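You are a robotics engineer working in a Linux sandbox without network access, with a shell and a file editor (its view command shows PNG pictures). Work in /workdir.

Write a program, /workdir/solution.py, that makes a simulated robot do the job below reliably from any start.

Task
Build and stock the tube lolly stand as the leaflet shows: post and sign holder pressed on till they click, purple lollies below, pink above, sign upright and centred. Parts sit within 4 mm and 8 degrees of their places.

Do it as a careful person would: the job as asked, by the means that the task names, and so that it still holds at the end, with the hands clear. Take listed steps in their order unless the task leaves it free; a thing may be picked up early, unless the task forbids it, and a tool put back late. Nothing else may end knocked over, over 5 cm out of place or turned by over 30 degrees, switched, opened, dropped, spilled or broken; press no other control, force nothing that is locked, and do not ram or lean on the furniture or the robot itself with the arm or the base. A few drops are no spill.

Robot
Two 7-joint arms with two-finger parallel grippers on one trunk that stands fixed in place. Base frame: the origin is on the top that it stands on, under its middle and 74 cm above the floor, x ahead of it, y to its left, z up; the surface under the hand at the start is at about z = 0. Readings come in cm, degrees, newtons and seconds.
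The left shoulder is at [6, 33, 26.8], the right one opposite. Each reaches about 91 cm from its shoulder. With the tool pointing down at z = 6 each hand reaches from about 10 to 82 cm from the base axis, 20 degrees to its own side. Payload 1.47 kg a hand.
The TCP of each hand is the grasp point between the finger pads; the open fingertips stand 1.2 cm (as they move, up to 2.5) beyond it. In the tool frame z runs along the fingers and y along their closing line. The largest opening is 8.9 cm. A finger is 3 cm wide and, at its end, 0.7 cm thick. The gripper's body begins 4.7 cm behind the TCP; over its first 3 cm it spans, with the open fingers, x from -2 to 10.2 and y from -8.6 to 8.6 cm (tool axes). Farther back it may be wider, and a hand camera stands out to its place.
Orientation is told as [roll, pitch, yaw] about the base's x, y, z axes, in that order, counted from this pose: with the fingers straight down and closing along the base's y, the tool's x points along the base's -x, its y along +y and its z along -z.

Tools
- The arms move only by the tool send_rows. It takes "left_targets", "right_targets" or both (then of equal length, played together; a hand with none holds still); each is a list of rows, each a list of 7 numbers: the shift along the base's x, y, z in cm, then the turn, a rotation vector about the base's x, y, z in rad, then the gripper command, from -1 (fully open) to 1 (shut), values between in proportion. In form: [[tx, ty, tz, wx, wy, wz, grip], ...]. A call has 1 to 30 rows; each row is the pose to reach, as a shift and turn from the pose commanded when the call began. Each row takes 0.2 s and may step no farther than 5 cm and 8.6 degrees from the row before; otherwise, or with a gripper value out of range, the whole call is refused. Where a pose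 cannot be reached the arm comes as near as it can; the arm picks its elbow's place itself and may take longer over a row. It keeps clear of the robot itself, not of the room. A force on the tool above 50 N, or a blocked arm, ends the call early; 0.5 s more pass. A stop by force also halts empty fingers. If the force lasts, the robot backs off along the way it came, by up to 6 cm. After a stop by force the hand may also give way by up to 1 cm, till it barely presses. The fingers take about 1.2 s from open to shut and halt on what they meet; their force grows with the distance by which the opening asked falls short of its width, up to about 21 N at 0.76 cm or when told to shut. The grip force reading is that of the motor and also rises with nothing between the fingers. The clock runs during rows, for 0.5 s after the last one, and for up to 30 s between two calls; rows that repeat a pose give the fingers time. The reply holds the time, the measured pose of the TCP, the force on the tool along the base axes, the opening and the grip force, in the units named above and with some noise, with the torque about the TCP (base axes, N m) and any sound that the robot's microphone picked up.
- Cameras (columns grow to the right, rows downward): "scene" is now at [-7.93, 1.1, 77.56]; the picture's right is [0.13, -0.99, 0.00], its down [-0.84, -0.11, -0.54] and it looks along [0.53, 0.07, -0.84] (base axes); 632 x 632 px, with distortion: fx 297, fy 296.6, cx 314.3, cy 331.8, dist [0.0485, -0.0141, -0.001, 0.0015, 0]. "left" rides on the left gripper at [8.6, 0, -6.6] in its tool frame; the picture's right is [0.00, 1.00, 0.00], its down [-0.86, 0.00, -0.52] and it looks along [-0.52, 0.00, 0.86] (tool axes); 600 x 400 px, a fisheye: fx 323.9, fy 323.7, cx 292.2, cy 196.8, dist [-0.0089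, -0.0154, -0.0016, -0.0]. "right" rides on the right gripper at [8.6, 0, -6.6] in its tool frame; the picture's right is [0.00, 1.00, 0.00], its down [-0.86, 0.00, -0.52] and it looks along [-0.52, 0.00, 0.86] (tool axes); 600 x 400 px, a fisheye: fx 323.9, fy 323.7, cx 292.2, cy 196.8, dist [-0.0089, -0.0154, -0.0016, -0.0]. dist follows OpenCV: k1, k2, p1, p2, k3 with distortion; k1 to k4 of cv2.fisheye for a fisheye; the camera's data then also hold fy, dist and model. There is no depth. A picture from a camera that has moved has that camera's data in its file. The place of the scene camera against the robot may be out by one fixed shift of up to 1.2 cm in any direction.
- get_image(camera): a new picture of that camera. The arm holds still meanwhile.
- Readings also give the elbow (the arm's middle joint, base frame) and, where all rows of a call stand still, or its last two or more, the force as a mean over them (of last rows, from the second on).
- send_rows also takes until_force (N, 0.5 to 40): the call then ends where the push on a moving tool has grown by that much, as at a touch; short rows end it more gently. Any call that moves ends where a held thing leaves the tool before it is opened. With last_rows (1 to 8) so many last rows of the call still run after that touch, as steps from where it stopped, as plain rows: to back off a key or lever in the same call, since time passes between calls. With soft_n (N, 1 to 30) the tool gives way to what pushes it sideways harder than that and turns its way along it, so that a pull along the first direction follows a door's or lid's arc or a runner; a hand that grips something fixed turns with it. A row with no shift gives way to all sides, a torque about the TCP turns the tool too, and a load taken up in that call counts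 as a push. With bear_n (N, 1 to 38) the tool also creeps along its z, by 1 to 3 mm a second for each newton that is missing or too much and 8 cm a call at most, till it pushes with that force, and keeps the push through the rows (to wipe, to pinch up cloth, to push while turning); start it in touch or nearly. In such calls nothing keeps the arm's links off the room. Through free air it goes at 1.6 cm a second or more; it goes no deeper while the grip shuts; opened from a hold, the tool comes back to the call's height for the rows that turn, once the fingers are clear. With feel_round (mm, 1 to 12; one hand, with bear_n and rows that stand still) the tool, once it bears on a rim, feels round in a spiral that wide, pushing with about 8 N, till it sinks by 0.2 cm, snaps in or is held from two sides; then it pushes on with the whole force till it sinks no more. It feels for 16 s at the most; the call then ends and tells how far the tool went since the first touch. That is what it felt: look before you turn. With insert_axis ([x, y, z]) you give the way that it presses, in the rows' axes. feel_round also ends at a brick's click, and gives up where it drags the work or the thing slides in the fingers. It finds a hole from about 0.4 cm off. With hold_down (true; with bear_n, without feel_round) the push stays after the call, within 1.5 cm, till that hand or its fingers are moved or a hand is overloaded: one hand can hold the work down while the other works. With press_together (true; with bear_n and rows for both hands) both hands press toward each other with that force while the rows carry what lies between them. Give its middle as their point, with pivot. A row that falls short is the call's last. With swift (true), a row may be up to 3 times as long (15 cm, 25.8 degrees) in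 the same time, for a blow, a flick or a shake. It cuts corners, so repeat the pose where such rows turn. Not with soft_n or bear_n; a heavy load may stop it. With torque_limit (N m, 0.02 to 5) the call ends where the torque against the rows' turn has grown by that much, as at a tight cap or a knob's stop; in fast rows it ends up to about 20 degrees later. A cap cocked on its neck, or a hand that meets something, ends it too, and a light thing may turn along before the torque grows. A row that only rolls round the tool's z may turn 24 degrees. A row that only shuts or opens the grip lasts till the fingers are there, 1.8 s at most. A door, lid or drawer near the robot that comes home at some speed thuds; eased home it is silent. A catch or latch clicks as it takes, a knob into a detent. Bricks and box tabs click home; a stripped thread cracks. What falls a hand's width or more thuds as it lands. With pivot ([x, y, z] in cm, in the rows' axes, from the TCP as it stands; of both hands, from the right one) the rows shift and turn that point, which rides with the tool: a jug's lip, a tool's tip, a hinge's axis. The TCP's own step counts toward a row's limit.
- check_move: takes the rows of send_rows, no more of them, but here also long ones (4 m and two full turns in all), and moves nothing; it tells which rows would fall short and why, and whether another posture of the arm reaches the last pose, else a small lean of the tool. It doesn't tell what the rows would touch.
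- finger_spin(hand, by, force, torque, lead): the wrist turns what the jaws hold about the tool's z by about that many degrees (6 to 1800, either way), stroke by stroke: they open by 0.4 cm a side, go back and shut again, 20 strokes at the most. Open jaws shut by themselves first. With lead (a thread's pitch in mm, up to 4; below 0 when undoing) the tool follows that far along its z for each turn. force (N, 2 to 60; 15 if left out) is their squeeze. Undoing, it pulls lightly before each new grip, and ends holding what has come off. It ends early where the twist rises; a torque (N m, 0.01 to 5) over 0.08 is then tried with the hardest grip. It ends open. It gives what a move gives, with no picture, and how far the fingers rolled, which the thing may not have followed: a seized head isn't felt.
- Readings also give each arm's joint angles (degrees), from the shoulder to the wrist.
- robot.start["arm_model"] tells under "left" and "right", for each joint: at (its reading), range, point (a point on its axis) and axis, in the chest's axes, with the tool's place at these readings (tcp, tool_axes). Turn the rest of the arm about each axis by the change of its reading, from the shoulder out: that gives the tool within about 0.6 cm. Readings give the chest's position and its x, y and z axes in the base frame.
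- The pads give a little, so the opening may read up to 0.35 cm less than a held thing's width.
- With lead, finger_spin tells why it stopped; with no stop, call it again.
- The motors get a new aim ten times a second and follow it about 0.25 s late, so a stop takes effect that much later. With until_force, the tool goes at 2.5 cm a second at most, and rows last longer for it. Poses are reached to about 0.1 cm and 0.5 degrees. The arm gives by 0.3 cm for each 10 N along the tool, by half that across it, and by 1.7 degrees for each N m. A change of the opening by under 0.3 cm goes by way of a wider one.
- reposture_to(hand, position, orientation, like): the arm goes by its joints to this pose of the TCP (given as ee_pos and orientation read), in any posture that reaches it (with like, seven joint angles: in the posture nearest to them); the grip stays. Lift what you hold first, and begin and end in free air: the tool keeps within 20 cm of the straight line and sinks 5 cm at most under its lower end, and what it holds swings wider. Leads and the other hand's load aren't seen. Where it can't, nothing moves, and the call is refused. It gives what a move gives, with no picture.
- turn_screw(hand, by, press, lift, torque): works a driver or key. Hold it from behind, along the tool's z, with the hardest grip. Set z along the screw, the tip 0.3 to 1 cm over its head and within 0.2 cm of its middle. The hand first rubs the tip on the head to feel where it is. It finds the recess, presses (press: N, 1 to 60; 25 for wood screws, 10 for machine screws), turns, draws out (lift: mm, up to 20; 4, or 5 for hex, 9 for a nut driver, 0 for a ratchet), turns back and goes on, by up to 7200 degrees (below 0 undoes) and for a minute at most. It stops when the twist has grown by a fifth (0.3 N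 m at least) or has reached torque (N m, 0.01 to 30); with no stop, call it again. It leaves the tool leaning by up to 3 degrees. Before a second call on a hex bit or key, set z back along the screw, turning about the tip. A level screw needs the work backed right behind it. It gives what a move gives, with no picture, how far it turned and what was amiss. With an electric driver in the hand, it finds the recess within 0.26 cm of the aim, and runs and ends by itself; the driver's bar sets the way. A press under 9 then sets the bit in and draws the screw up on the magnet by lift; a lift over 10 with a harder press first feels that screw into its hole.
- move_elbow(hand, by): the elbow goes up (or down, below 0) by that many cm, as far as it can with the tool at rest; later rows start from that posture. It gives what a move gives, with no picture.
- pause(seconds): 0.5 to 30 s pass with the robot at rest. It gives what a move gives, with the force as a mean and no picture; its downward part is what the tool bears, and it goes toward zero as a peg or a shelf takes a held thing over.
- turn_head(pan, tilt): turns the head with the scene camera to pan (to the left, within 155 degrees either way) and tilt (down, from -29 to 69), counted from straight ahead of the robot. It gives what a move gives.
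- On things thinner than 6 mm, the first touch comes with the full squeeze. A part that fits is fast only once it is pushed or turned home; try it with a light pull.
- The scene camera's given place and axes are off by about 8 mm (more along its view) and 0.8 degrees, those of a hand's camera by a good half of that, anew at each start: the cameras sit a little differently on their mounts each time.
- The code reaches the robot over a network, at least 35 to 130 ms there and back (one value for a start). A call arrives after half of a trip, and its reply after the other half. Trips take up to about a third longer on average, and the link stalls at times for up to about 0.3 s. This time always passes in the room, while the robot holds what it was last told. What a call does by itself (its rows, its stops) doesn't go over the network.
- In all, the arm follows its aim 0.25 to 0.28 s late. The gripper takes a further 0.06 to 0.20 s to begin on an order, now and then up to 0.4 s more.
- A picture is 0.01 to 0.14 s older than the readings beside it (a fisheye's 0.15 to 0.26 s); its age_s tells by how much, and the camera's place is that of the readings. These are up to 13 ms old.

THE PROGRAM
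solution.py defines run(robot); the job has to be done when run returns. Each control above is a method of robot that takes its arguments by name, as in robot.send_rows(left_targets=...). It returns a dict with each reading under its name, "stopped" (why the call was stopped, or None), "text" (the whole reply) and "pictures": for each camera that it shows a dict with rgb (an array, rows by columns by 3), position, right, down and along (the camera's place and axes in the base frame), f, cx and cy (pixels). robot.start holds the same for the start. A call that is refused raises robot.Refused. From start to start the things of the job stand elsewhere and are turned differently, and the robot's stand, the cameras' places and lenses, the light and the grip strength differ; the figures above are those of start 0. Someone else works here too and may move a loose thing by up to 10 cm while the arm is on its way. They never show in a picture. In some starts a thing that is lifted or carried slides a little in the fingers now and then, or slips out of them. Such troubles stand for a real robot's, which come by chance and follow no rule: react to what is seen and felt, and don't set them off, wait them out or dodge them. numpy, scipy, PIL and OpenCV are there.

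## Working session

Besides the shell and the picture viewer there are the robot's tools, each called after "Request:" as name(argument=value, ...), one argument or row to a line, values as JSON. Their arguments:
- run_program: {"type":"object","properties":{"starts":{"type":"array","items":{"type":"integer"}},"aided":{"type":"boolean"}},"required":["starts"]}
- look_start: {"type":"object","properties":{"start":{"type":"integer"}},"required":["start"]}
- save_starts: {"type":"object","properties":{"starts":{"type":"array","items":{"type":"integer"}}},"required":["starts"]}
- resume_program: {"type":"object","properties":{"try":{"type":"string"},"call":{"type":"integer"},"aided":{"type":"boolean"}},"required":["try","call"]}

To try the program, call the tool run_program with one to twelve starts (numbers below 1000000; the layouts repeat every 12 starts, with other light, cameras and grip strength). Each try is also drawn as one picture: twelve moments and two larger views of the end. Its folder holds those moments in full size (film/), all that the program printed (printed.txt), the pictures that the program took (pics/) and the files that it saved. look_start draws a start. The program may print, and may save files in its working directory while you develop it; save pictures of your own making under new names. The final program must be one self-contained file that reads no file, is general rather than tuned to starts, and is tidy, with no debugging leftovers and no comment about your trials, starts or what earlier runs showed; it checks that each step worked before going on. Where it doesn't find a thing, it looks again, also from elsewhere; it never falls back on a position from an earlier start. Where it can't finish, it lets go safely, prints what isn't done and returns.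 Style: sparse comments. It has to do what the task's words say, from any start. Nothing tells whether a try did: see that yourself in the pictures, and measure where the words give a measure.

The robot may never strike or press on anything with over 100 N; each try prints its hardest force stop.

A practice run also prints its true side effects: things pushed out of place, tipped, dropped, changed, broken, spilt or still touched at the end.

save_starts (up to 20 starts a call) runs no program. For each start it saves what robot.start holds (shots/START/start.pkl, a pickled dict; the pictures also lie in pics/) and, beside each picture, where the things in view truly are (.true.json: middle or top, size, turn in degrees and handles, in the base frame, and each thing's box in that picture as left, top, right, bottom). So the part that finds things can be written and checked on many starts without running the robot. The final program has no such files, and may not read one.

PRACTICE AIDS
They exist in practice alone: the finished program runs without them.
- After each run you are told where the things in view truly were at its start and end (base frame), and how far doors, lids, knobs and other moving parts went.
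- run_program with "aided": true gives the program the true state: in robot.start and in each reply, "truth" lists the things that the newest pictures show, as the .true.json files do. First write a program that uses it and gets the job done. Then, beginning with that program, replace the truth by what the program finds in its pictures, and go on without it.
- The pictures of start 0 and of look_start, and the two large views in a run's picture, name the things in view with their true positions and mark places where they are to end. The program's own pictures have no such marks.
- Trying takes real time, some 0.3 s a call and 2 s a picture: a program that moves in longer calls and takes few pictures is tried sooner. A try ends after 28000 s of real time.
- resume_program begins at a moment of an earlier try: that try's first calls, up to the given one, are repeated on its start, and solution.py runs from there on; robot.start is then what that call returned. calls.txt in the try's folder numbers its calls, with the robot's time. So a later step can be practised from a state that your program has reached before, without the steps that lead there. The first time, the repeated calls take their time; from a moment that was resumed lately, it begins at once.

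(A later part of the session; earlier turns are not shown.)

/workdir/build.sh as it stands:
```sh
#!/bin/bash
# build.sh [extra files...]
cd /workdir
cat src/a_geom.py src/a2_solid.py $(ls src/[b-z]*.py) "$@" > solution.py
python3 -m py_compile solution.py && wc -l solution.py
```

```bash
cd /workdir && cat src/e_arm.py
```

```text
# ---------------------------------------------------------------- moving

class Setback(Exception):
    """A step went wrong; the state of things has to be looked at again."""


class OutOfReach(Setback):
    """The robot kept the hand from a pose."""


class Table:
    """The things found so far, and the room round them."""

    def __init__(self):
        self.parts, self.columns, self.flanges = [Part("unseen", np.eye(4))], [], []
        self.bounds = np.array([-47.5, 55.0, 66.0])  # y to the right, y to the left, x ahead

    def all(self, kind):
        return [p for p in self.parts if p.kind == kind]

    def one(self, kind):
        if not self.all(kind):
            raise Setback(f"the {kind} was not found")
        return self.all(kind)[0]

    def move(self, part, pose):
        """What is seated on a part moves with it."""
        for other in self.parts:
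            if other.seat and other.seat.base == part.kind:
                self.move(other, pose @ inverse(part.pose) @ other.pose)
        part.pose = pose

    def solids(self, but=()):
        return [s for p in self.parts if p not in but and not p.lost for s in p.solids()]

    def walls(self):
        """Whatever lies beyond the table's edges counts as wall."""
        right, left, back = self.bounds
        return [box(300, 100, 0, 150, y=right - 50), box(300, 100, 0, 150, y=left + 50), box(100, 300, 0, 150, x=back + 50)]


def least_gap(solids, centres, radii, enough=8.0):
    """For each row of balls, its distance from the nearest solid."""
    least = np.full(len(centres), enough)
    for solid in solids:
        rough = np.abs(centres - solid.pose[:3, 3]) - np.abs(solid.pose[:3, :3]) @ solid.half
        rows, balls = np.nonzero(rough.max(-1) - radii < least[:, None])
        np.minimum.at(least, rows, solid.distance(centres[rows, balls]) - radii[balls])
    return least


class Link:
    """Calls the robot and keeps its latest readings."""

    def __init__(self, robot):
        self.robot, self.state, self.snaps = robot, robot.start, 0

    def call(self, name, **arguments):
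        try:
            reply = getattr(self.robot, name)(**arguments)
        except self.robot.Refused as why:
            raise Setback(f"{name} was refused: {why}")
        if "clock" in reply:
            self.state = reply
            self.snaps += any(sound in str(reply.get("heard")) for sound in ("snap", "click"))
        return reply


class Arm:
    WIDEST, CRUISE = 8.9, 10.0
    # Two postures with the upper arm nearly upright. In the second the shoulder's bulge is turned outward.
    ERECT, TUCKED = np.array([[0.0, -4, 0, 76, 0, 115, 0], [160, -4, -160, 80, 0, 115, 0]])

    def __init__(self, link, hand, table):
        self.link, self.hand, self.table = link, hand, table
        self.chain, self.camera = Chain(link.state, hand), Camera()
        self.other, self.grip, self.held, self.hold, self.shunned, self.tucked = None, -1.0, None, None, [], False
        self.rest = frame((41, self.chain.shoulder[1], 40), tool_axes(180))
        table.columns.append(cylinder(5, 0, 31, None, *self.chain.shoulder[:2]))
        table.flanges += [cylinder(radius, 0, top, None, *self.chain.shoulder[:2]) for radius, top in ((6.95, 10), (6.2, 16))]

    def reading(self, name):
        return np.array(self.link.state[f"{self.hand}_{name}"], float)

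    @property
    def tool(self):
        return frame(self.reading("ee_pos"),
                     Rotation.from_euler("xyz", self.reading("orientation"), degrees=True).as_matrix() @ TOOL_DOWN)

    @property
    def joints(self):
        return self.reading("joint angles")

    @property
    def width(self):
        return float(self.reading("width"))

    def load(self):
        """The held part as balls in the tool frame."""
        points = apply(self.hold, outline_points(self.held.kind)) if self.held else np.zeros((0, 3))
        return np.c_[points, np.full(len(points), 0.1)]

    def hand_balls(self):
        return np.vstack([gripper_balls(self.width), self.load()])

    def body(self, q=None):
        """The arm's links and gripper as ball centres and radii."""
        balls = self.hand_balls()
        links, tool = self.chain.balls((self.joints if q is None else q)[None], balls)
        return np.vstack([links[0], tool[0]]), np.r_[Chain.LINKS[:, 4], balls[:, 3]]

    def wall_gaps(self, q=None):
        centres, radii = self.body(q)
        return np.array([(wall.distance(centres) - radii).min() for wall in self.table.walls()])

    def aside(self):
        """The posture that leaves the other arm most room and keeps off the walls."""
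        free = all(self.wall_gaps(q).min() > 1.5 for q in np.linspace(self.ERECT, self.TUCKED, 3))
        return self.TUCKED if free else self.chain.solve(self.rest)[0][0]

    def tool_gap(self, poses, balls, but=(), floor=-0.3):
        """Room round the gripper at these poses. Fingertips may come nearer to things than the rest."""
        poses = np.asarray(poses).reshape(-1, 4, 4)
        centres = np.einsum("nij,bj->nbi", poses[:, :3, :3], balls[:, :3]) + poses[:, None, :3, 3]
        radii = balls[:, 3] + 0.25 * np.maximum(balls[:, 3] - 0.7, 0)
        room = self.table.solids((*but, self.held)) + self.table.walls() + self.table.flanges + TRUNK
        return np.minimum(least_gap(room, centres, radii), (centres[..., 2] - radii).min(1) - floor)

    def link_gap(self, q, balls, other_at=None):
        """Room round the links at these joint angles, and between this arm and itself or the other."""
        links, tool = self.chain.balls(q, balls)
        radii = Chain.LINKS[:, 4]
        least = least_gap(self.table.solids([self.held]) + TRUNK, links[:, 5:], radii[5:]) - 1
        least = np.minimum(least, least_gap(self.table.walls(), links[:, 4:], radii[4:]))
        least = np.minimum(least, (links[:, 5:, 2] - radii[5:]).min(1) - 1)
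        big = (balls[:, 3] > 0.9) | (np.arange(len(balls)) % 4 == 0)
        outer, outer_radii = np.concatenate([links[:, 15:], tool[:, big]], 1), np.r_[radii[15:], balls[big, 3]]
        least = np.minimum(least, least_gap(self.table.columns, outer, outer_radii) - 0.7)
        own = np.linalg.norm(outer[:, :, None] - links[:, None, :6], axis=-1) - outer_radii[:, None] - radii[:6]
        least = np.minimum(least, own.min((1, 2)) - 0.7)
        centres, sizes = self.other.body(other_at)
        keep = (sizes > 0.9) | (np.arange(len(sizes)) % 4 == 0)
        mine, my_radii = np.concatenate([links[:, 1:15], outer], 1), np.r_[radii[1:15], outer_radii]
        apart = cdist(mine.reshape(-1, 3), centres[keep]) - sizes[keep]
        return np.minimum(least, (apart.min(1).reshape(len(q), -1) - my_radii).min(1) - 1.5)

    def rows(self, rows, **options):
        reply = self.link.call("send_rows", **{f"{self.hand}_targets": [[*map(float, r), self.grip] for r in rows]}, **options)
        self.heed(reply)
        return reply

    def heed(self, reply):
        """Take note of a wall that is nearer than it looked, and of where the held part is."""
        if "something outside" in str(reply["stopped"]):
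            self.table.bounds -= np.where(self.wall_gaps() < 3, 3, 0) * np.sign(self.table.bounds)
        if self.held:
            self.held.pose = self.tool @ self.hold
            if "left the tool" in str(reply["stopped"]) or self.width < 0.5 * self.held_width:
                part, self.held.lost = self.held, True
                self.open_to(self.held_width + 1.0)
                raise Setback(f"the {part.kind} slipped out of the fingers")

    def glide(self, goal, step=2.5, **options):
        """Straight to a pose. Returns why the move was stopped, if it was."""
        while True:
            start = self.tool
            distance, angle = gap(start, goal)
            count = max(1, int(np.ceil(max(distance / step, angle / min(7.5, 3 * step)))))
            whole = np.r_[goal[:3, 3] - start[:3, 3], rotvec(goal[:3, :3] @ start[:3, :3].T)]
            stopped = self.rows([whole * (i + 1) / count for i in range(min(count, 30))], **options)["stopped"]
            if stopped or count <= 30 or gap(self.tool, goal)[0] > distance - 5 * step:
                return stopped

    def reach(self, goal, step=2.5, within=0.3, **options):
        """Straight to a pose through free air, and there to within so many cm."""
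        for _ in range(4):
            distance, angle = gap(self.tool, goal)
            if distance < within and angle < 8 * within:
                return
            stopped = self.glide(goal, step, **options)
            if stopped:
                raise Setback(f"the {self.hand} hand was stopped on its way: {stopped}")
        distance, angle = gap(self.tool, goal)
        if distance > within + 0.15 or angle > 8 * within + 1:
            raise OutOfReach(f"the {self.hand} hand fell short by {distance:.1f} cm and {angle:.0f} degrees")

    def bear(self, force, rows, **options):
        """Creep straight down till the tool bears with that force."""
        return self.rows([np.zeros(6)] * rows, bear_n=force, insert_axis=[0, 0, -1], **options)

    def open_to(self, width):
        self.held, self.grip = None, float(np.clip(1 - 2 * width / self.WIDEST, -1, 1))
        self.rows([np.zeros(6)] * 2)

    def shut(self):
        self.grip = 1.0
        self.rows([np.zeros(6)])
        self.rows([np.zeros(6)] * 2)

    def take(self, part, hold):
        self.held, self.hold, self.held_width = part, hold, self.width
        part.pose, part.seat = self.tool @ hold, None

    def hop(self, q):
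        """By the joints, in stretches short enough to stay near the straight line."""
        start = self.joints
        for pieces in range(1, 7):
            places = self.chain.forward(np.linspace(start, q, 6 * pieces + 1))[:, :3, 3]
            bows = np.vstack([places[i:i + 7] - np.linspace(places[i], places[i + 6], 7) for i in range(0, 6 * pieces, 6)])
            if np.linalg.norm(bows, axis=1).max() < 12 and bows[:, 2].min() > -3:
                break
        for stop in np.linspace(start, q, pieces + 1)[1:]:
            pose = self.chain.forward(stop)[0]
            angles = Rotation.from_matrix(pose[:3, :3] @ TOOL_DOWN).as_euler("xyz", degrees=True)
            try:
                reply = self.link.call("reposture_to", hand=self.hand, position=pose[:3, 3].tolist(),
                                       orientation=angles.tolist(), like=stop.tolist())
            except Setback:
                for q in np.linspace(self.joints, stop, 2 + int(np.abs(stop - self.joints).max() / 10))[1:]:
                    self.reach(self.chain.forward(q)[0], within=1.0)
                continue
            self.heed(reply)
            if reply["stopped"]:
                raise Setback(f"the {self.hand} arm was stopped on its way: {reply['stopped']}")
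            if gap(self.tool, pose)[0] > 2:
                raise OutOfReach(f"the {self.hand} arm did not get to its posture")

    def is_near(self, goal):
        """Whether a short straight way leads to the goal, above the small things and with room."""
        (distance, angle), balls = gap(self.tool, goal), self.hand_balls()
        if distance > 15 or angle > 25 or abs(self.joints[2]) > 45:
            return False
        poses = [between(self.tool, goal, t) for t in np.linspace(0, 1, 8)]
        q, fine = self.chain.solve(poses, self.joints)
        return (fine.all() and min(apply(p, balls[:, :3])[:, 2].min() for p in poses) > self.CRUISE
                and min(self.tool_gap(poses, balls).min(), self.link_gap(q, balls).min()) > 1.5)

    def route(self, goal):
        """A way up, across by the joints and down to the goal that has room; None if there is none."""
        balls, here = self.hand_balls(), self.tool

        def room(q):
            return np.minimum(self.tool_gap(self.chain.forward(q), balls), self.link_gap(q, balls))

        def climb(pose, seed):
            """Poses on the way up from a pose, straight or along the tool, with their joint angles."""
            found = []
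            for way in (UP, -pose[:3, 2]) if pose[2, 2] > -0.97 else (UP,):
                poses = [shifted(pose, way * h) for h in range(0, 33, 2)]
                q, fine = self.chain.solve(poses, seed)
                gaps = room(q)
                fine = np.logical_and.accumulate(fine & (gaps > min(gaps[0] - 0.1, 0.8)))
                fine[0] |= seed is not None
                fine &= seed is not None or gaps[0] > -1
                found += [(2 * i, poses[i], q[i], gaps[i]) for i in range(0, 17, 2) if fine[i]]
            return [f for f in found if apply(f[1], balls[:, :3])[:, 2].min() > self.CRUISE] or found

        def passage(*stops):
            legs = [np.linspace(a, b, 3 + int(np.abs(b - a)[:6].max() / 3 + abs(b - a)[6] / 12)) for a, b in zip(stops, stops[1:])]
            return room(np.vstack(legs)).min()

        pairs = sorted(itertools.product(climb(here, self.joints), climb(goal, None)),
                       key=lambda p: max(p[0][0], p[1][0]) + 0.3 * (p[0][0] + p[1][0]))
        best, least = None, min([1.0] + [max(p[k][3] for p in pairs) - 0.2 for k in (0, 1) if pairs])
        for detour in (False, True):
            for a, b in pairs[::5] if detour else pairs:
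                for via in self.detours(a[2], b[2]) if detour else [()]:
                    if least < min(a[3], b[3], 2.5) and passage(a[2], *via, b[2]) > least:
                        best, least = (a[1], [*via, b[2]]), passage(a[2], *via, b[2])
            if best:
                return best

    def detours(self, a, b):
        """Postures high over the table in which the arm can swing and the hand can roll."""
        for away in (36, 48):
            q = self.chain.solve(frame((*(self.chain.shoulder[:2] + (away, 0)), 42), tool_axes(180)))[0][0]
            for share in ((0.5,), (0.15, 0.85)):
                yield [np.r_[a[0] + t * (b[0] - a[0]), q[1:6], a[6] + t * (b[6] - a[6])] for t in share]
            yield [np.r_[q[:6], a[6]], np.r_[q[:6], b[6]]]

    def try_travel(self, goal, within=0.3, room=0.0):
        if self.tool_gap(goal, self.hand_balls())[0] < room:
            return False
        try:
            if self.tucked and not self.swing(self.ERECT):
                return False
            distance, angle = gap(self.tool, goal)
            if (distance > 0.5 or angle > 2) and not self.is_near(goal):
                route = self.route(goal)
                if route is None:
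                    return False
                self.reach(route[0], within=1.0)
                for q in route[1]:
                    self.hop(q)
            self.reach(goal, within=within, **({"until_force": 8} if goal[2, 3] < self.tool[2, 3] - 1 else {}))
        except OutOfReach:
            return False
        return True

    def travel(self, goal, within=0.3):
        """Go to a pose, if need be after the other arm has made way. False if there is no way."""
        if self.try_travel(goal, within):
            return True
        if self.other.tucked:
            return False
        if self.link_gap(self.joints[None], self.hand_balls())[0] < 1:
            self.try_travel(self.rest, 1.0)
        if not self.other.try_travel(self.other.rest, 1.0):
            return False
        return self.try_travel(goal, within) or self.other.tuck() and self.try_travel(goal, within)

    def swing(self, posture):
        """Turn the upper arm about itself, once the other hand is out of its way."""
        if self.link_gap(np.linspace(self.joints, posture, 9), self.hand_balls()).min() < 1:
            if self.other.tucked or not self.other.try_travel(self.other.rest, 1.0):
                return False
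        self.hop(posture)
        self.tucked = abs(self.joints[2]) > 90
        return True

    def tuck(self):
        if self.aside() is self.TUCKED and self.try_travel(self.chain.forward(self.ERECT)[0], 1.0):
            self.swing(self.TUCKED)
        return self.tucked

    def make_way(self, goal):
        """Rest, or tuck in if that gives the other arm room which it needs at its goal."""
        q, balls = self.other.chain.solve([goal, backed(goal, 7), shifted(goal, 7 * UP)])[0], self.other.hand_balls()
        at_rest, aside = (self.other.link_gap(q, balls, at).min() for at in (self.chain.solve(self.rest)[0][0], self.aside()))
        needed = at_rest < min(2.0, aside - 0.3)
        if not (needed and self.tucked):
            self.park()
            if needed:
                self.tuck()

    def shortfall(self, goal):
        """By how much the robot itself expects to fall short on the straight way to the goal."""
        row = [*map(float, np.r_[goal[:3, 3] - self.tool[:3, 3], rotvec(goal[:3, :3] @ self.tool[:3, :3].T)]), self.grip]
        short = re.search(r"short by ([\d.]+) cm", self.link.call("check_move", **{f"{self.hand}_targets": [row]})["text"])
        return float(short[1]) if short else 0.0

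    def park(self):
        for _ in range(4):
            if self.travel(self.rest, 1.0):
                break
            self.glide(shifted(self.tool, 8 * UP), until_force=6)
        else:
            raise Setback(f"there is no free way for the {self.hand} arm")
        if not self.held and self.grip > -1:
            self.open_to(self.WIDEST)

    def look(self):
        time.sleep(0.3)  # a picture is older than its readings, so let the arm settle
        picture = self.link.call("get_image", camera=self.hand)["pictures"][self.hand]
        centres, radii = self.other.body()
        limbs = [cylinder(r, z - r, z + r, None, x, y) for (x, y, z), r in zip(centres, radii) if r > 2]
        screens = finger_solids(self.tool, self.width) + finger_solids(self.other.tool, self.other.width)
        return View(picture, self.camera, screens + limbs + self.table.columns + TRUNK)
```

```bash
cd /workdir && tail -25 runs/031_start53/dev.txt | cut -c1-220; ls runs/031_start53 runs/031_start53/pics | tail -30; tail -3 runs/031_start53/calls.txt | cut -c1-200; cat dev/rec.py; cat dev/mkresume.py; cat src/d_motion.py
```

```text
  33 STOCK 13 views; edges [-52.  66.  66.] 
  33       missing [] empty 1
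  33 PICK sign left [ 21.21 -15.08   0.6 ] lean 0 cost 1.7 pitch 0
  45    hover err[ 0.09 -0.02  0.    0.39  0.  ] sup [0.45 0.77 0.  ] n 510
  48    picked True w 0.28
  86 STOCK 13 views; edges [-52.  66.  66.] 
  86       sign  [ 39.4  -11.93   0.14] lean 17 err[ -1.77   0.88   4.24   0.36 -72.86]
  86       missing [] empty 1
424_left.json
424_left.png
427_left.json
427_left.png
446_left.json
446_left.png
448_left.json
448_left.png
450_left.json
450_left.png
452_left.json
452_left.png
454_left.json
454_left.png
456_left.json
456_left.png
458_left.json
458_left.png
461_right.json
461_right.png
463_right.json
463_right.png
465_right.json
465_right.png
467_right.json
467_right.png
470_right.json
470_right.png
472_right.json
472_right.png
423 916.5 s reposture_to
424 916.9 s get_image
425 919.0 s reposture_to


# ---- development recorder
import pickle as _pk, traceback as _tb
np.set_printoptions(precision=2,suppress=True,linewidth=200)
_KN={'foot':'weighted stand foot','tier':'upper tier','sign':'stand sign','post':'stand post','holder':'sign holder','purple':'purple tube lolly','pink':'pink tube lolly','leaflet':'leaflet','tray':'lolly tray','block':'parts block','rest':'sign rest'}
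_HT={'foot':1.9,'tier':1.2,'sign':4.5,'post':7.35,'holder':3.9,'purple':4,'pink':4,'tray':1.1,'block':1.3,'rest':1}
_OUT=[];_LIMIT=900
def _say(*a): _OUT.append('%4d '%(len(REC.log)-1)+' '.join(str(x) for x in a))
def _err(kind,pose,last=2):
    c=apply(pose,(9.65,0,13.3) if kind=='leaflet' else (0,0,_HT[kind]))
    T=[t for tr in REC.truths[:-last-1:-1] for t in tr if _KN[kind] in t['name']]
    if not T: return str(c)
    t=min(T,key=lambda t:np.linalg.norm(c-t['centre']))
    return 'err'+str(np.r_[c-t['centre'],0 if kind in LOLLIES else wrap(yaw_of(pose)-t['yaw']+(90 if kind=='leaflet' else 0),90 if kind=='tray' else 180),lean_of(pose)-t['tilt']])
class _Rec:
    def __init__(s, robot):
        s._r=robot; s.start=robot.start; s.Refused=robot.Refused; s.log=[('start',{},robot.start)]; s.truths=[];s.fits=[];s.marks=[]
    def __getattr__(s,name):
        f=getattr(s._r,name)
        def call(**k):
            if len(s.log)>_LIMIT: raise RuntimeError('call limit')
            try: r=f(**k)
            except s.Refused as e:
                s.log.append((name,k,str(e))); _say('  [refused %s: %s]'%(name,str(e)[:200])); raise
            s.log.append((name,k,r))
            if name=='get_image': s.truths.append(r.get('truth') or [])
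            extra=[l for l in r['text'].split('\n') if not l.startswith(('left','right','chest','head','clock','taken','truth'))]
            extra=[l.replace('stopped in row 3 ','').replace('; the commanded pose is now the measured one','') for l in extra if 'as much as was asked' not in l and 'stops so far' not in l and 'every row is' not in l]
            if extra: _say('  [%s %s]'%(name,extra))
            return r
        return call
_fit_part=fit_part
def fit_part(views,kind,*a,**k):
    f=_fit_part(views,kind,*a,**k);REC.fits.append((kind.replace('held ',''),f.support,np.array(f.each),f.count,f.pose));del REC.fits[:-30];return f
def _last(kind,pose):
    F=[f for f in REC.fits if f[0]==kind and np.allclose(f[4],pose)] or [f for f in REC.fits if f[0]==kind]
    return 'sup %s n%d'%(F[-1][2],F[-1][3]) if F else ''
def _wrap(cls,name,after,before=None):
    raw=cls.__dict__[name];f=raw.__func__ if isinstance(raw,staticmethod) else raw
    def g(*a,**k):
        b=before(*a,**k) if before else None
        try: r=f(*a,**k)
        except Setback as e: _say('  !',name,e);raise
        after(r,b,*a,**k);return r
    setattr(cls,name,staticmethod(g) if isinstance(raw,staticmethod) else g)
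def _mark(j,tag): REC.marks.append((len(REC.log)-1,tag,[(p.kind,p.pose,bool(p.seat),p.lost) for p in j.table.parts],{a.hand:(a.camera.mount,a.held and (a.held.kind,a.hold)) for a in j.arms}))
def _stock(r,b,j,views):
    _mark(j,'stock')
    _say('STOCK',len(views),'views; edges',j.table.bounds,[np.r_[a.camera.mount[:3,3],np.degrees(rotvec(a.camera.mount[:3,:3]))] for a in j.arms] if not b else '')
    for p in j.table.parts:
        e=_err(p.kind,p.pose,len(views)+8)
        if not e.startswith('err') or np.abs(np.array(e[4:-1].split(),float)*(1,1,1,.06,.06)).max()>(1.2 if p.kind=='leaflet' else .25) or lean_of(p.pose)>3: _say('     ',p.kind,'seated'*bool(p.seat),p.pose[:3,3],'lean %.0f'%lean_of(p.pose),e)
    _say('      missing',[k for k,n in STOCK.items() if len(j.table.all(k))<n],'empty',len(j.empty_seats()))
_wrap(Job,'take_stock',_stock,lambda j,v:j.calibrated)
def _pick0(j,g): _say('PICK',g.kind,g.arm.hand,g.source[:3,3],'lean %.0f cost %.1f pitch %.0f'%(lean_of(g.source),g.total,lean_of(g.pose@frame(rotation=TOOL_DOWN))))
def _pick1(r,b,j,g): _mark(j,'picked');_say('   picked',r,'w',g.arm.width)
_wrap(Job,'pick',_pick1,_pick0)
def _shut(a):
    F=REC.fits[-1];F=max([f for f in REC.fits[-9:] if f[0]=='post'],key=lambda f:f[1]) if F[0]=='post' else F
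    _say('   hover',_err(F[0],F[4],3),'sup',F[2],'n',F[3])
_wrap(Arm,'shut',lambda *a:None,_shut)
def _base(r,b,j,views):
    for p,q in b: _say('   base',p.kind,_err(p.kind,p.pose),_last(p.kind,np.eye(4)),'moved %.2f %.1f'%gap(q,p.pose))
_wrap(Job,'sight_stand',_base,lambda j,v:[(p,p.pose) for p in j.table.parts if p.kind=='foot' or p.kind=='tier' and p.seat])
_wrap(Job,'centre_sign',lambda r,b,j,a,s,g:[_say('   signfit',_err('sign',f[4]),apply(inverse(s.pose)@f[4],4.5*UP),round(lean_of(f[4]),1),f[2]) if f[0]=='sign' else _say('      slot',_err('holder',f[4])) for f in REC.fits],lambda *a:REC.fits.clear())
def _hold(r,b,j,a,views):
    _mark(j,'hold');d=a.hold@inverse(b)
    _say('   hold','' if r else 'UNSEEN',_err(a.held.kind,a.held.pose),_last(a.held.kind,a.held.pose),'tip moved',(a.hold-b)[:3,3],'swing %.1f'%np.degrees(rotvec(d[:3,:3])[1]))
_wrap(Job,'sight_hold',_hold,lambda j,a,v:a.hold)
_wrap(Job,'push_home',lambda r,b,j,a,s,w:_say('   push',r,'off',(a.held.pose-s.pose)[:3,3],'F',a.reading('contact_force')))
def _place(r,b,j,a,s): _mark(j,'placed');_say('   placed',r,'seat'*bool(b.seat),_err(b.kind,b.pose),_last(b.kind,b.pose))
_wrap(Job,'place',_place,lambda j,a,s:a.held)
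_wrap(Job,'call_witness',lambda r,b,j,a,s:r or _say('   no witness'))
_run=run
def run(robot):
    global REC
    REC=_Rec(robot); t=time.time(); c=time.process_time()
    try: _run(REC)
    except Exception: _say(_tb.format_exc());print(_tb.format_exc().strip().split('\n')[-1])
    finally:
        if type(robot).__name__!='Replay':
            open('dev.txt','w').write('\n'.join(_OUT)+'\n')
            for n,k,r in REC.log:
                for p in (r.get('pictures') or {}).values() if isinstance(r,dict) else (): p.pop('rgb',None)
            _pk.dump(REC.log,open('log.pkl','wb'));_pk.dump(REC.marks,open('marks.pkl','wb'))
        print('calls %d, real %.0f s, cpu %.0f s'%(len(REC.log),time.time()-t,time.process_time()-c))
"""python3 dev/mkresume.py RUN markcall right left -> /tmp/res.py, which restores the program's knowledge"""
import pickle,sys,numpy as np
marks=pickle.load(open('/workdir/runs/%s/marks.pkl'%sys.argv[1],'rb'));m=[m for m in marks if m[0]<=int(sys.argv[2])][-1]
parts=[(k,np.round(p,5).tolist(),s,l) for k,p,s,l in m[2]];mounts={h:np.round(v[0],6).tolist() for h,v in m[3].items()}
open('/tmp/res.py','w').write('''
_init=Job.__init__
def _restore(j,robot):
    _init(j,robot);j.calibrated=True;j.table.bounds[:2]=%s,%s;j.table.parts=[]
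    def fix(p): p=np.array(p);return frame(p[:3,3],Rotation.from_matrix(p[:3,:3]).as_matrix())
    for k,p,s,l in %r: j.table.parts.append(Part(k,fix(p),s or None));j.table.parts[-1].lost=l
    for p in j.table.parts:
        if p.seat: p.seat=min((s for s in j.seats if s.kind==p.kind),key=lambda s:gap(s.pose,p.pose)[0])
        elif p.kind in HOME_DEPTH and lean_of(p.pose)<1: j.homes[p.kind]=Seat(j.table,p.kind,None,p.pose,HOME_DEPTH[p.kind])
    for a in j.arms: a.camera.mount=fix(%r[a.hand]);a.grip=float(np.clip(1-2*a.width/8.9,-1,1))
Job.__init__=_restore
'''%(sys.argv[3],sys.argv[4],parts,mounts))
print(m[0],m[1])

# ---------------------------------------------------------------- robot model

CAMERA_AT = np.array([8.6, 0.0, -6.6])
CAMERA_PITCH = 31.2


def tool_axes(yaw, pitch=0.0):
    """Tool whose camera faces `yaw`; a positive pitch swings the fingers back towards the camera."""
    return turn("z", yaw) @ turn("y", pitch) @ TOOL_DOWN


def viewpoint(target, yaw, pitch, distance):
    """Tool pose from which the hand camera has `target` in the middle of its picture."""
    axes = tool_axes(yaw, pitch)
    along = axes @ turn("y", -CAMERA_PITCH)[:, 2]
    return frame(np.asarray(target, float) - distance * along - axes @ CAMERA_AT, axes)


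def fingertip(width):
    """How far the fingertips stand beyond the TCP."""
    return np.sqrt(5.5 ** 2 - (width / 2 - 0.9) ** 2) - 3.0


def gripper_balls(width):
    """The gripper as balls (x, y, z, radius) in the tool frame."""
    tip, half = fingertip(width), width / 2
    knee = np.array([np.interp(width, [0, 4.5, 8.9], v) for v in ([4.4, 6.4, 7.8], [-4.2, -5.1, -6.6])])
    root = np.array([half + 1.1, tip - 4.5])
    balls = []
    for side in (-1, 1):
        balls += [(x, side * (half + 0.35), tip - z, 0.36) for x in (-1.2, -0.6, 0, 0.6, 1.2) for z in (0.35, 0.9)]
        balls += [(x, side * (half + 0.65), tip - z, 0.68) for x in (-0.95, 0, 0.95) for z in (1.65, 2.6, 3.6)]
        for t in np.linspace(0, 1, 5):
            y, z = root + t * (knee - root)
            balls += [(x * (1 - t), side * y, z, 0.95) for x in (-0.7, 0.7)]
    balls += [(x, y, -6.0, 1.5) for x in (-1, 1) for y in (-4, -2, 0, 2, 4)]
    balls += [(0, y, -8.8, 3.2) for y in (-2.4, 0, 2.4)]
    balls += [(0, y, -12.5, 3.9) for y in (-1.4, 1.4)]
    balls += [(0, 0, -17, 5.2), (-3.8, 0, -9, 2.3), (-3.8, 0, -11, 2.3), (6, 0, -10.5, 1.5)]
    balls += [(9.0, y, -7.8, 2.1) for y in (-0.8, 0.8)]
    return np.array(balls)


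class Chain:
    """Kinematics of one arm, for batches of joint angles in degrees."""

    # Balls round the right arm's links when it points straight up: link, place from the shoulder, radius.
    LINKS = np.array(
        [(1, 0, 0, 0, 5.5), (2, 0, 7, 0, 5.3), (2, 0, 8, 6, 4.7), (2, 0, 6.5, 12, 4.9), (2, 0, 1.5, 14, 5),
         (2, 0, 0, 19, 4.8), (3, 2, 0, 24, 5), (3, 5.2, 0, 29.3, 5.5), (4, 5.2, -7, 29.3, 5.2), (4, 2, -8, 35, 4.5),
         (4, -1, -6.5, 40, 4.7), (4, -2.5, -1.5, 42, 4.8), (4, -2.5, 0, 47, 4.5), (5, -2.5, 0, 52, 4.5),
         (5, -2.5, 3, 57, 4.6), (5, -2.5, 5.5, 63.5, 4.6), (6, -2.5, -1, 63.5, 4.8), (6, -10.1, 0, 62, 4.8),
         (6, -10.1, 0, 67, 4.5)])

    def __init__(self, start, hand):
        model, chest = start["arm_model"][hand], np.array(start["chest position"], float)
        self.at, self.limits = np.array(model["at"], float), np.array(model["range"], float)
        self.points, self.axes = np.array(model["point"]) + chest, unit(np.array(model["axis"], float))
        self.cross = np.array([np.cross(np.eye(3), a) for a in self.axes])
        self.tool = frame(np.array(model["tcp"]) + chest, Rotation.from_matrix(np.array(model["tool_axes"]).T).as_matrix())
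        self.shoulder, self.sense = self.points[0], np.sign(self.axes[0, 2])
        stretched = self.links(np.zeros((1, 7)))[0]
        self.ball_link = self.LINKS[:, 0].astype(int) - 1
        self.ball_at = np.array([inverse(stretched[j]) @ np.r_[self.shoulder + b[1:4] * (1, self.sense, 1), 1]
                                 for j, b in zip(self.ball_link, self.LINKS)])

    def links(self, q):
        angle = np.radians(q - self.at)[..., None, None]
        rotation = np.eye(3) + np.sin(angle) * self.cross + (1 - np.cos(angle)) * (self.cross @ self.cross)
        m = np.zeros((len(q), 7, 4, 4))
        m[..., :3, :3], m[..., 3, 3] = rotation, 1
        m[..., :3, 3] = self.points - np.einsum("njab,jb->nja", rotation, self.points)
        for j in range(1, 7):
            m[:, j] = m[:, j - 1] @ m[:, j]
        return m

    def forward(self, q):
        return self.links(np.atleast_2d(q))[:, 6] @ self.tool

    def balls(self, q, tool_balls):
        """Centres of the links' balls and of the balls that ride on the tool."""
        m = self.links(q)
        tool = m[:, 6] @ self.tool
        return (np.einsum("nbij,bj->nbi", m[:, self.ball_link], self.ball_at)[..., :3],
                np.einsum("nij,bj->nbi", tool[:, :3, :3], tool_balls[:, :3]) + tool[:, None, :3, 3])

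    def solve(self, poses, seed=None):
        """Elbow-up joint angles for tool poses, and which of them are reached inside the limits."""
        poses = np.asarray(poses).reshape(-1, 4, 4)
        if seed is None:
            q = np.tile([0.0, -10, 0, 110, 0, 70, 0], (len(poses), 1))
            wrist = poses[:, :3, 3] - 22 * poses[:, :3, 2] - self.shoulder
            q[:, 0] = self.sense * np.degrees(np.arctan2(wrist[:, 1], wrist[:, 0]))
            spin = np.swapaxes(self.forward(q)[:, :3, :3], 1, 2) @ poses[:, :3, :3]
            roll = np.arctan2(spin[:, 1, 0] - spin[:, 0, 1], spin[:, 0, 0] + spin[:, 1, 1])
            q[:, 6] = np.degrees(roll) * np.sign(self.axes[6] @ self.tool[:3, 2])
        else:
            q = np.broadcast_to(seed, (len(poses), 7)).copy()
        miss, busy = np.ones(len(q)), np.arange(len(q))
        for _ in range(40):
            m = self.links(q[busy])
            tool = m[:, 6] @ self.tool
            error = np.c_[(poses[busy, :3, 3] - tool[:, :3, 3]) / 30,
                          rotvec(poses[busy, :3, :3] @ np.swapaxes(tool[:, :3, :3], 1, 2))]
            axes = np.einsum("njab,jb->nja", m[..., :3, :3], self.axes)
            pivots = np.einsum("njab,jb->nja", m[..., :3, :3], self.points) + m[..., :3, 3]
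            jac = np.concatenate([np.cross(axes, tool[:, None, :3, 3] - pivots) / 30, axes], 2)
            if seed is None:
                jac[:, 2] = 0
            step = jac @ np.linalg.solve(np.swapaxes(jac, 1, 2) @ jac + 2e-4 * np.eye(6), error[..., None])
            step = np.degrees(step[..., 0])
            miss[busy] = np.linalg.norm(error, axis=1)
            q[busy] += step * np.minimum(1, 25 / (np.abs(step).max(1, keepdims=True) + 1e-9))
            busy = busy[miss[busy] > 3e-4]
            if not len(busy):
                break
        if seed is None:
            q[:, [0, 4, 6]] = wrap(q[:, [0, 4, 6]])
        inside = ((q > self.limits[:, 0] + 5) & (q < self.limits[:, 1] - 5)).all(1)
        return q, inside & (miss < 2e-3)
```

View /workdir/runs/031_start53/film.png

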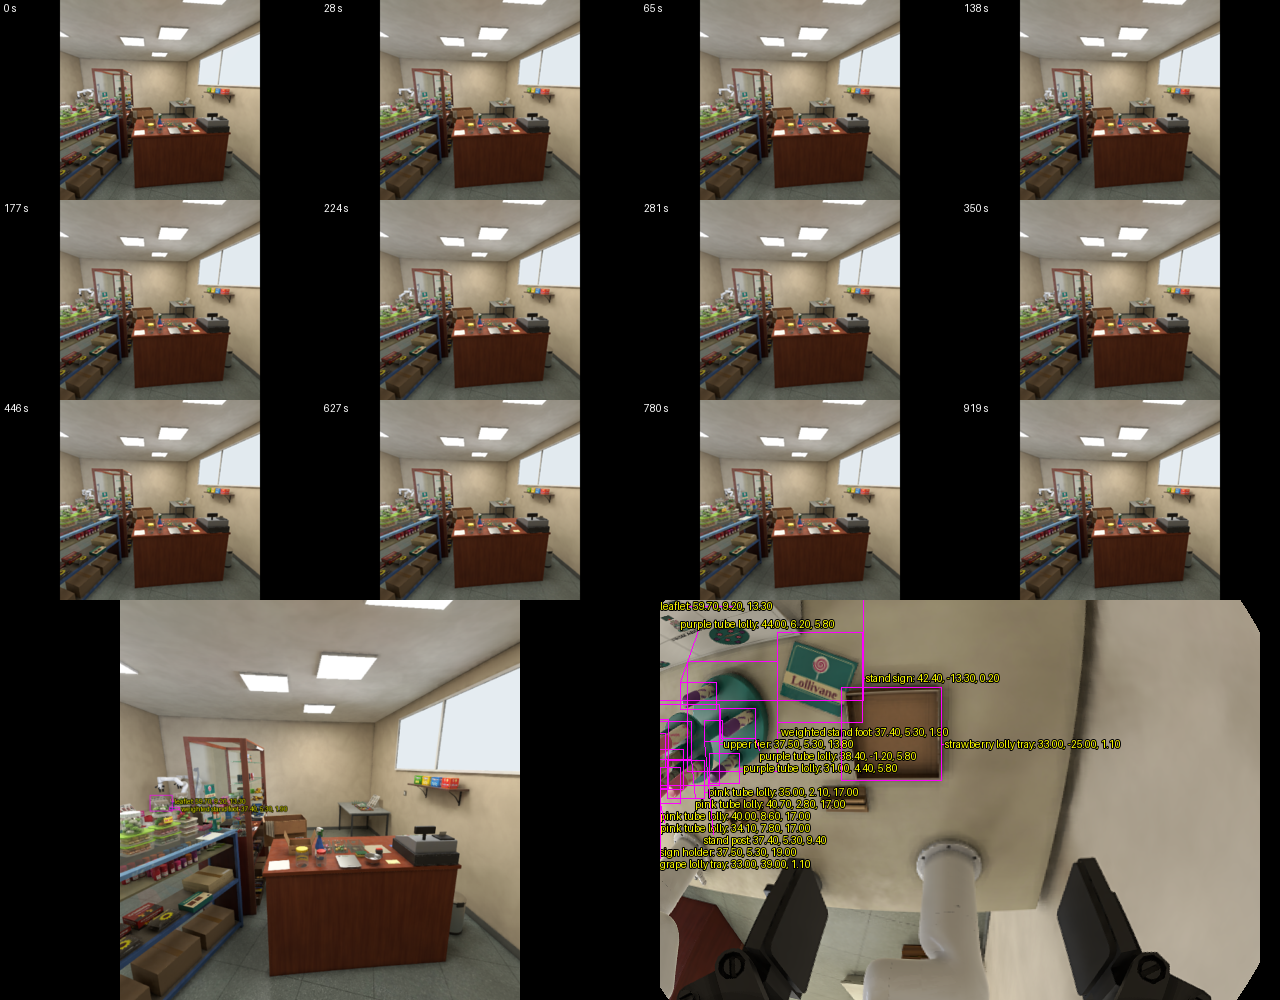

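```bash
cd /workdir && cp solution.py /tmp/exp_build.py && ./build.sh && mkdir -p keep && cp solution.py keep/v1.py && cp -r src keep/src_v1 && grep -n "open(\|pickle\|truth" solution.py
```

```text
1823 solution.py
```

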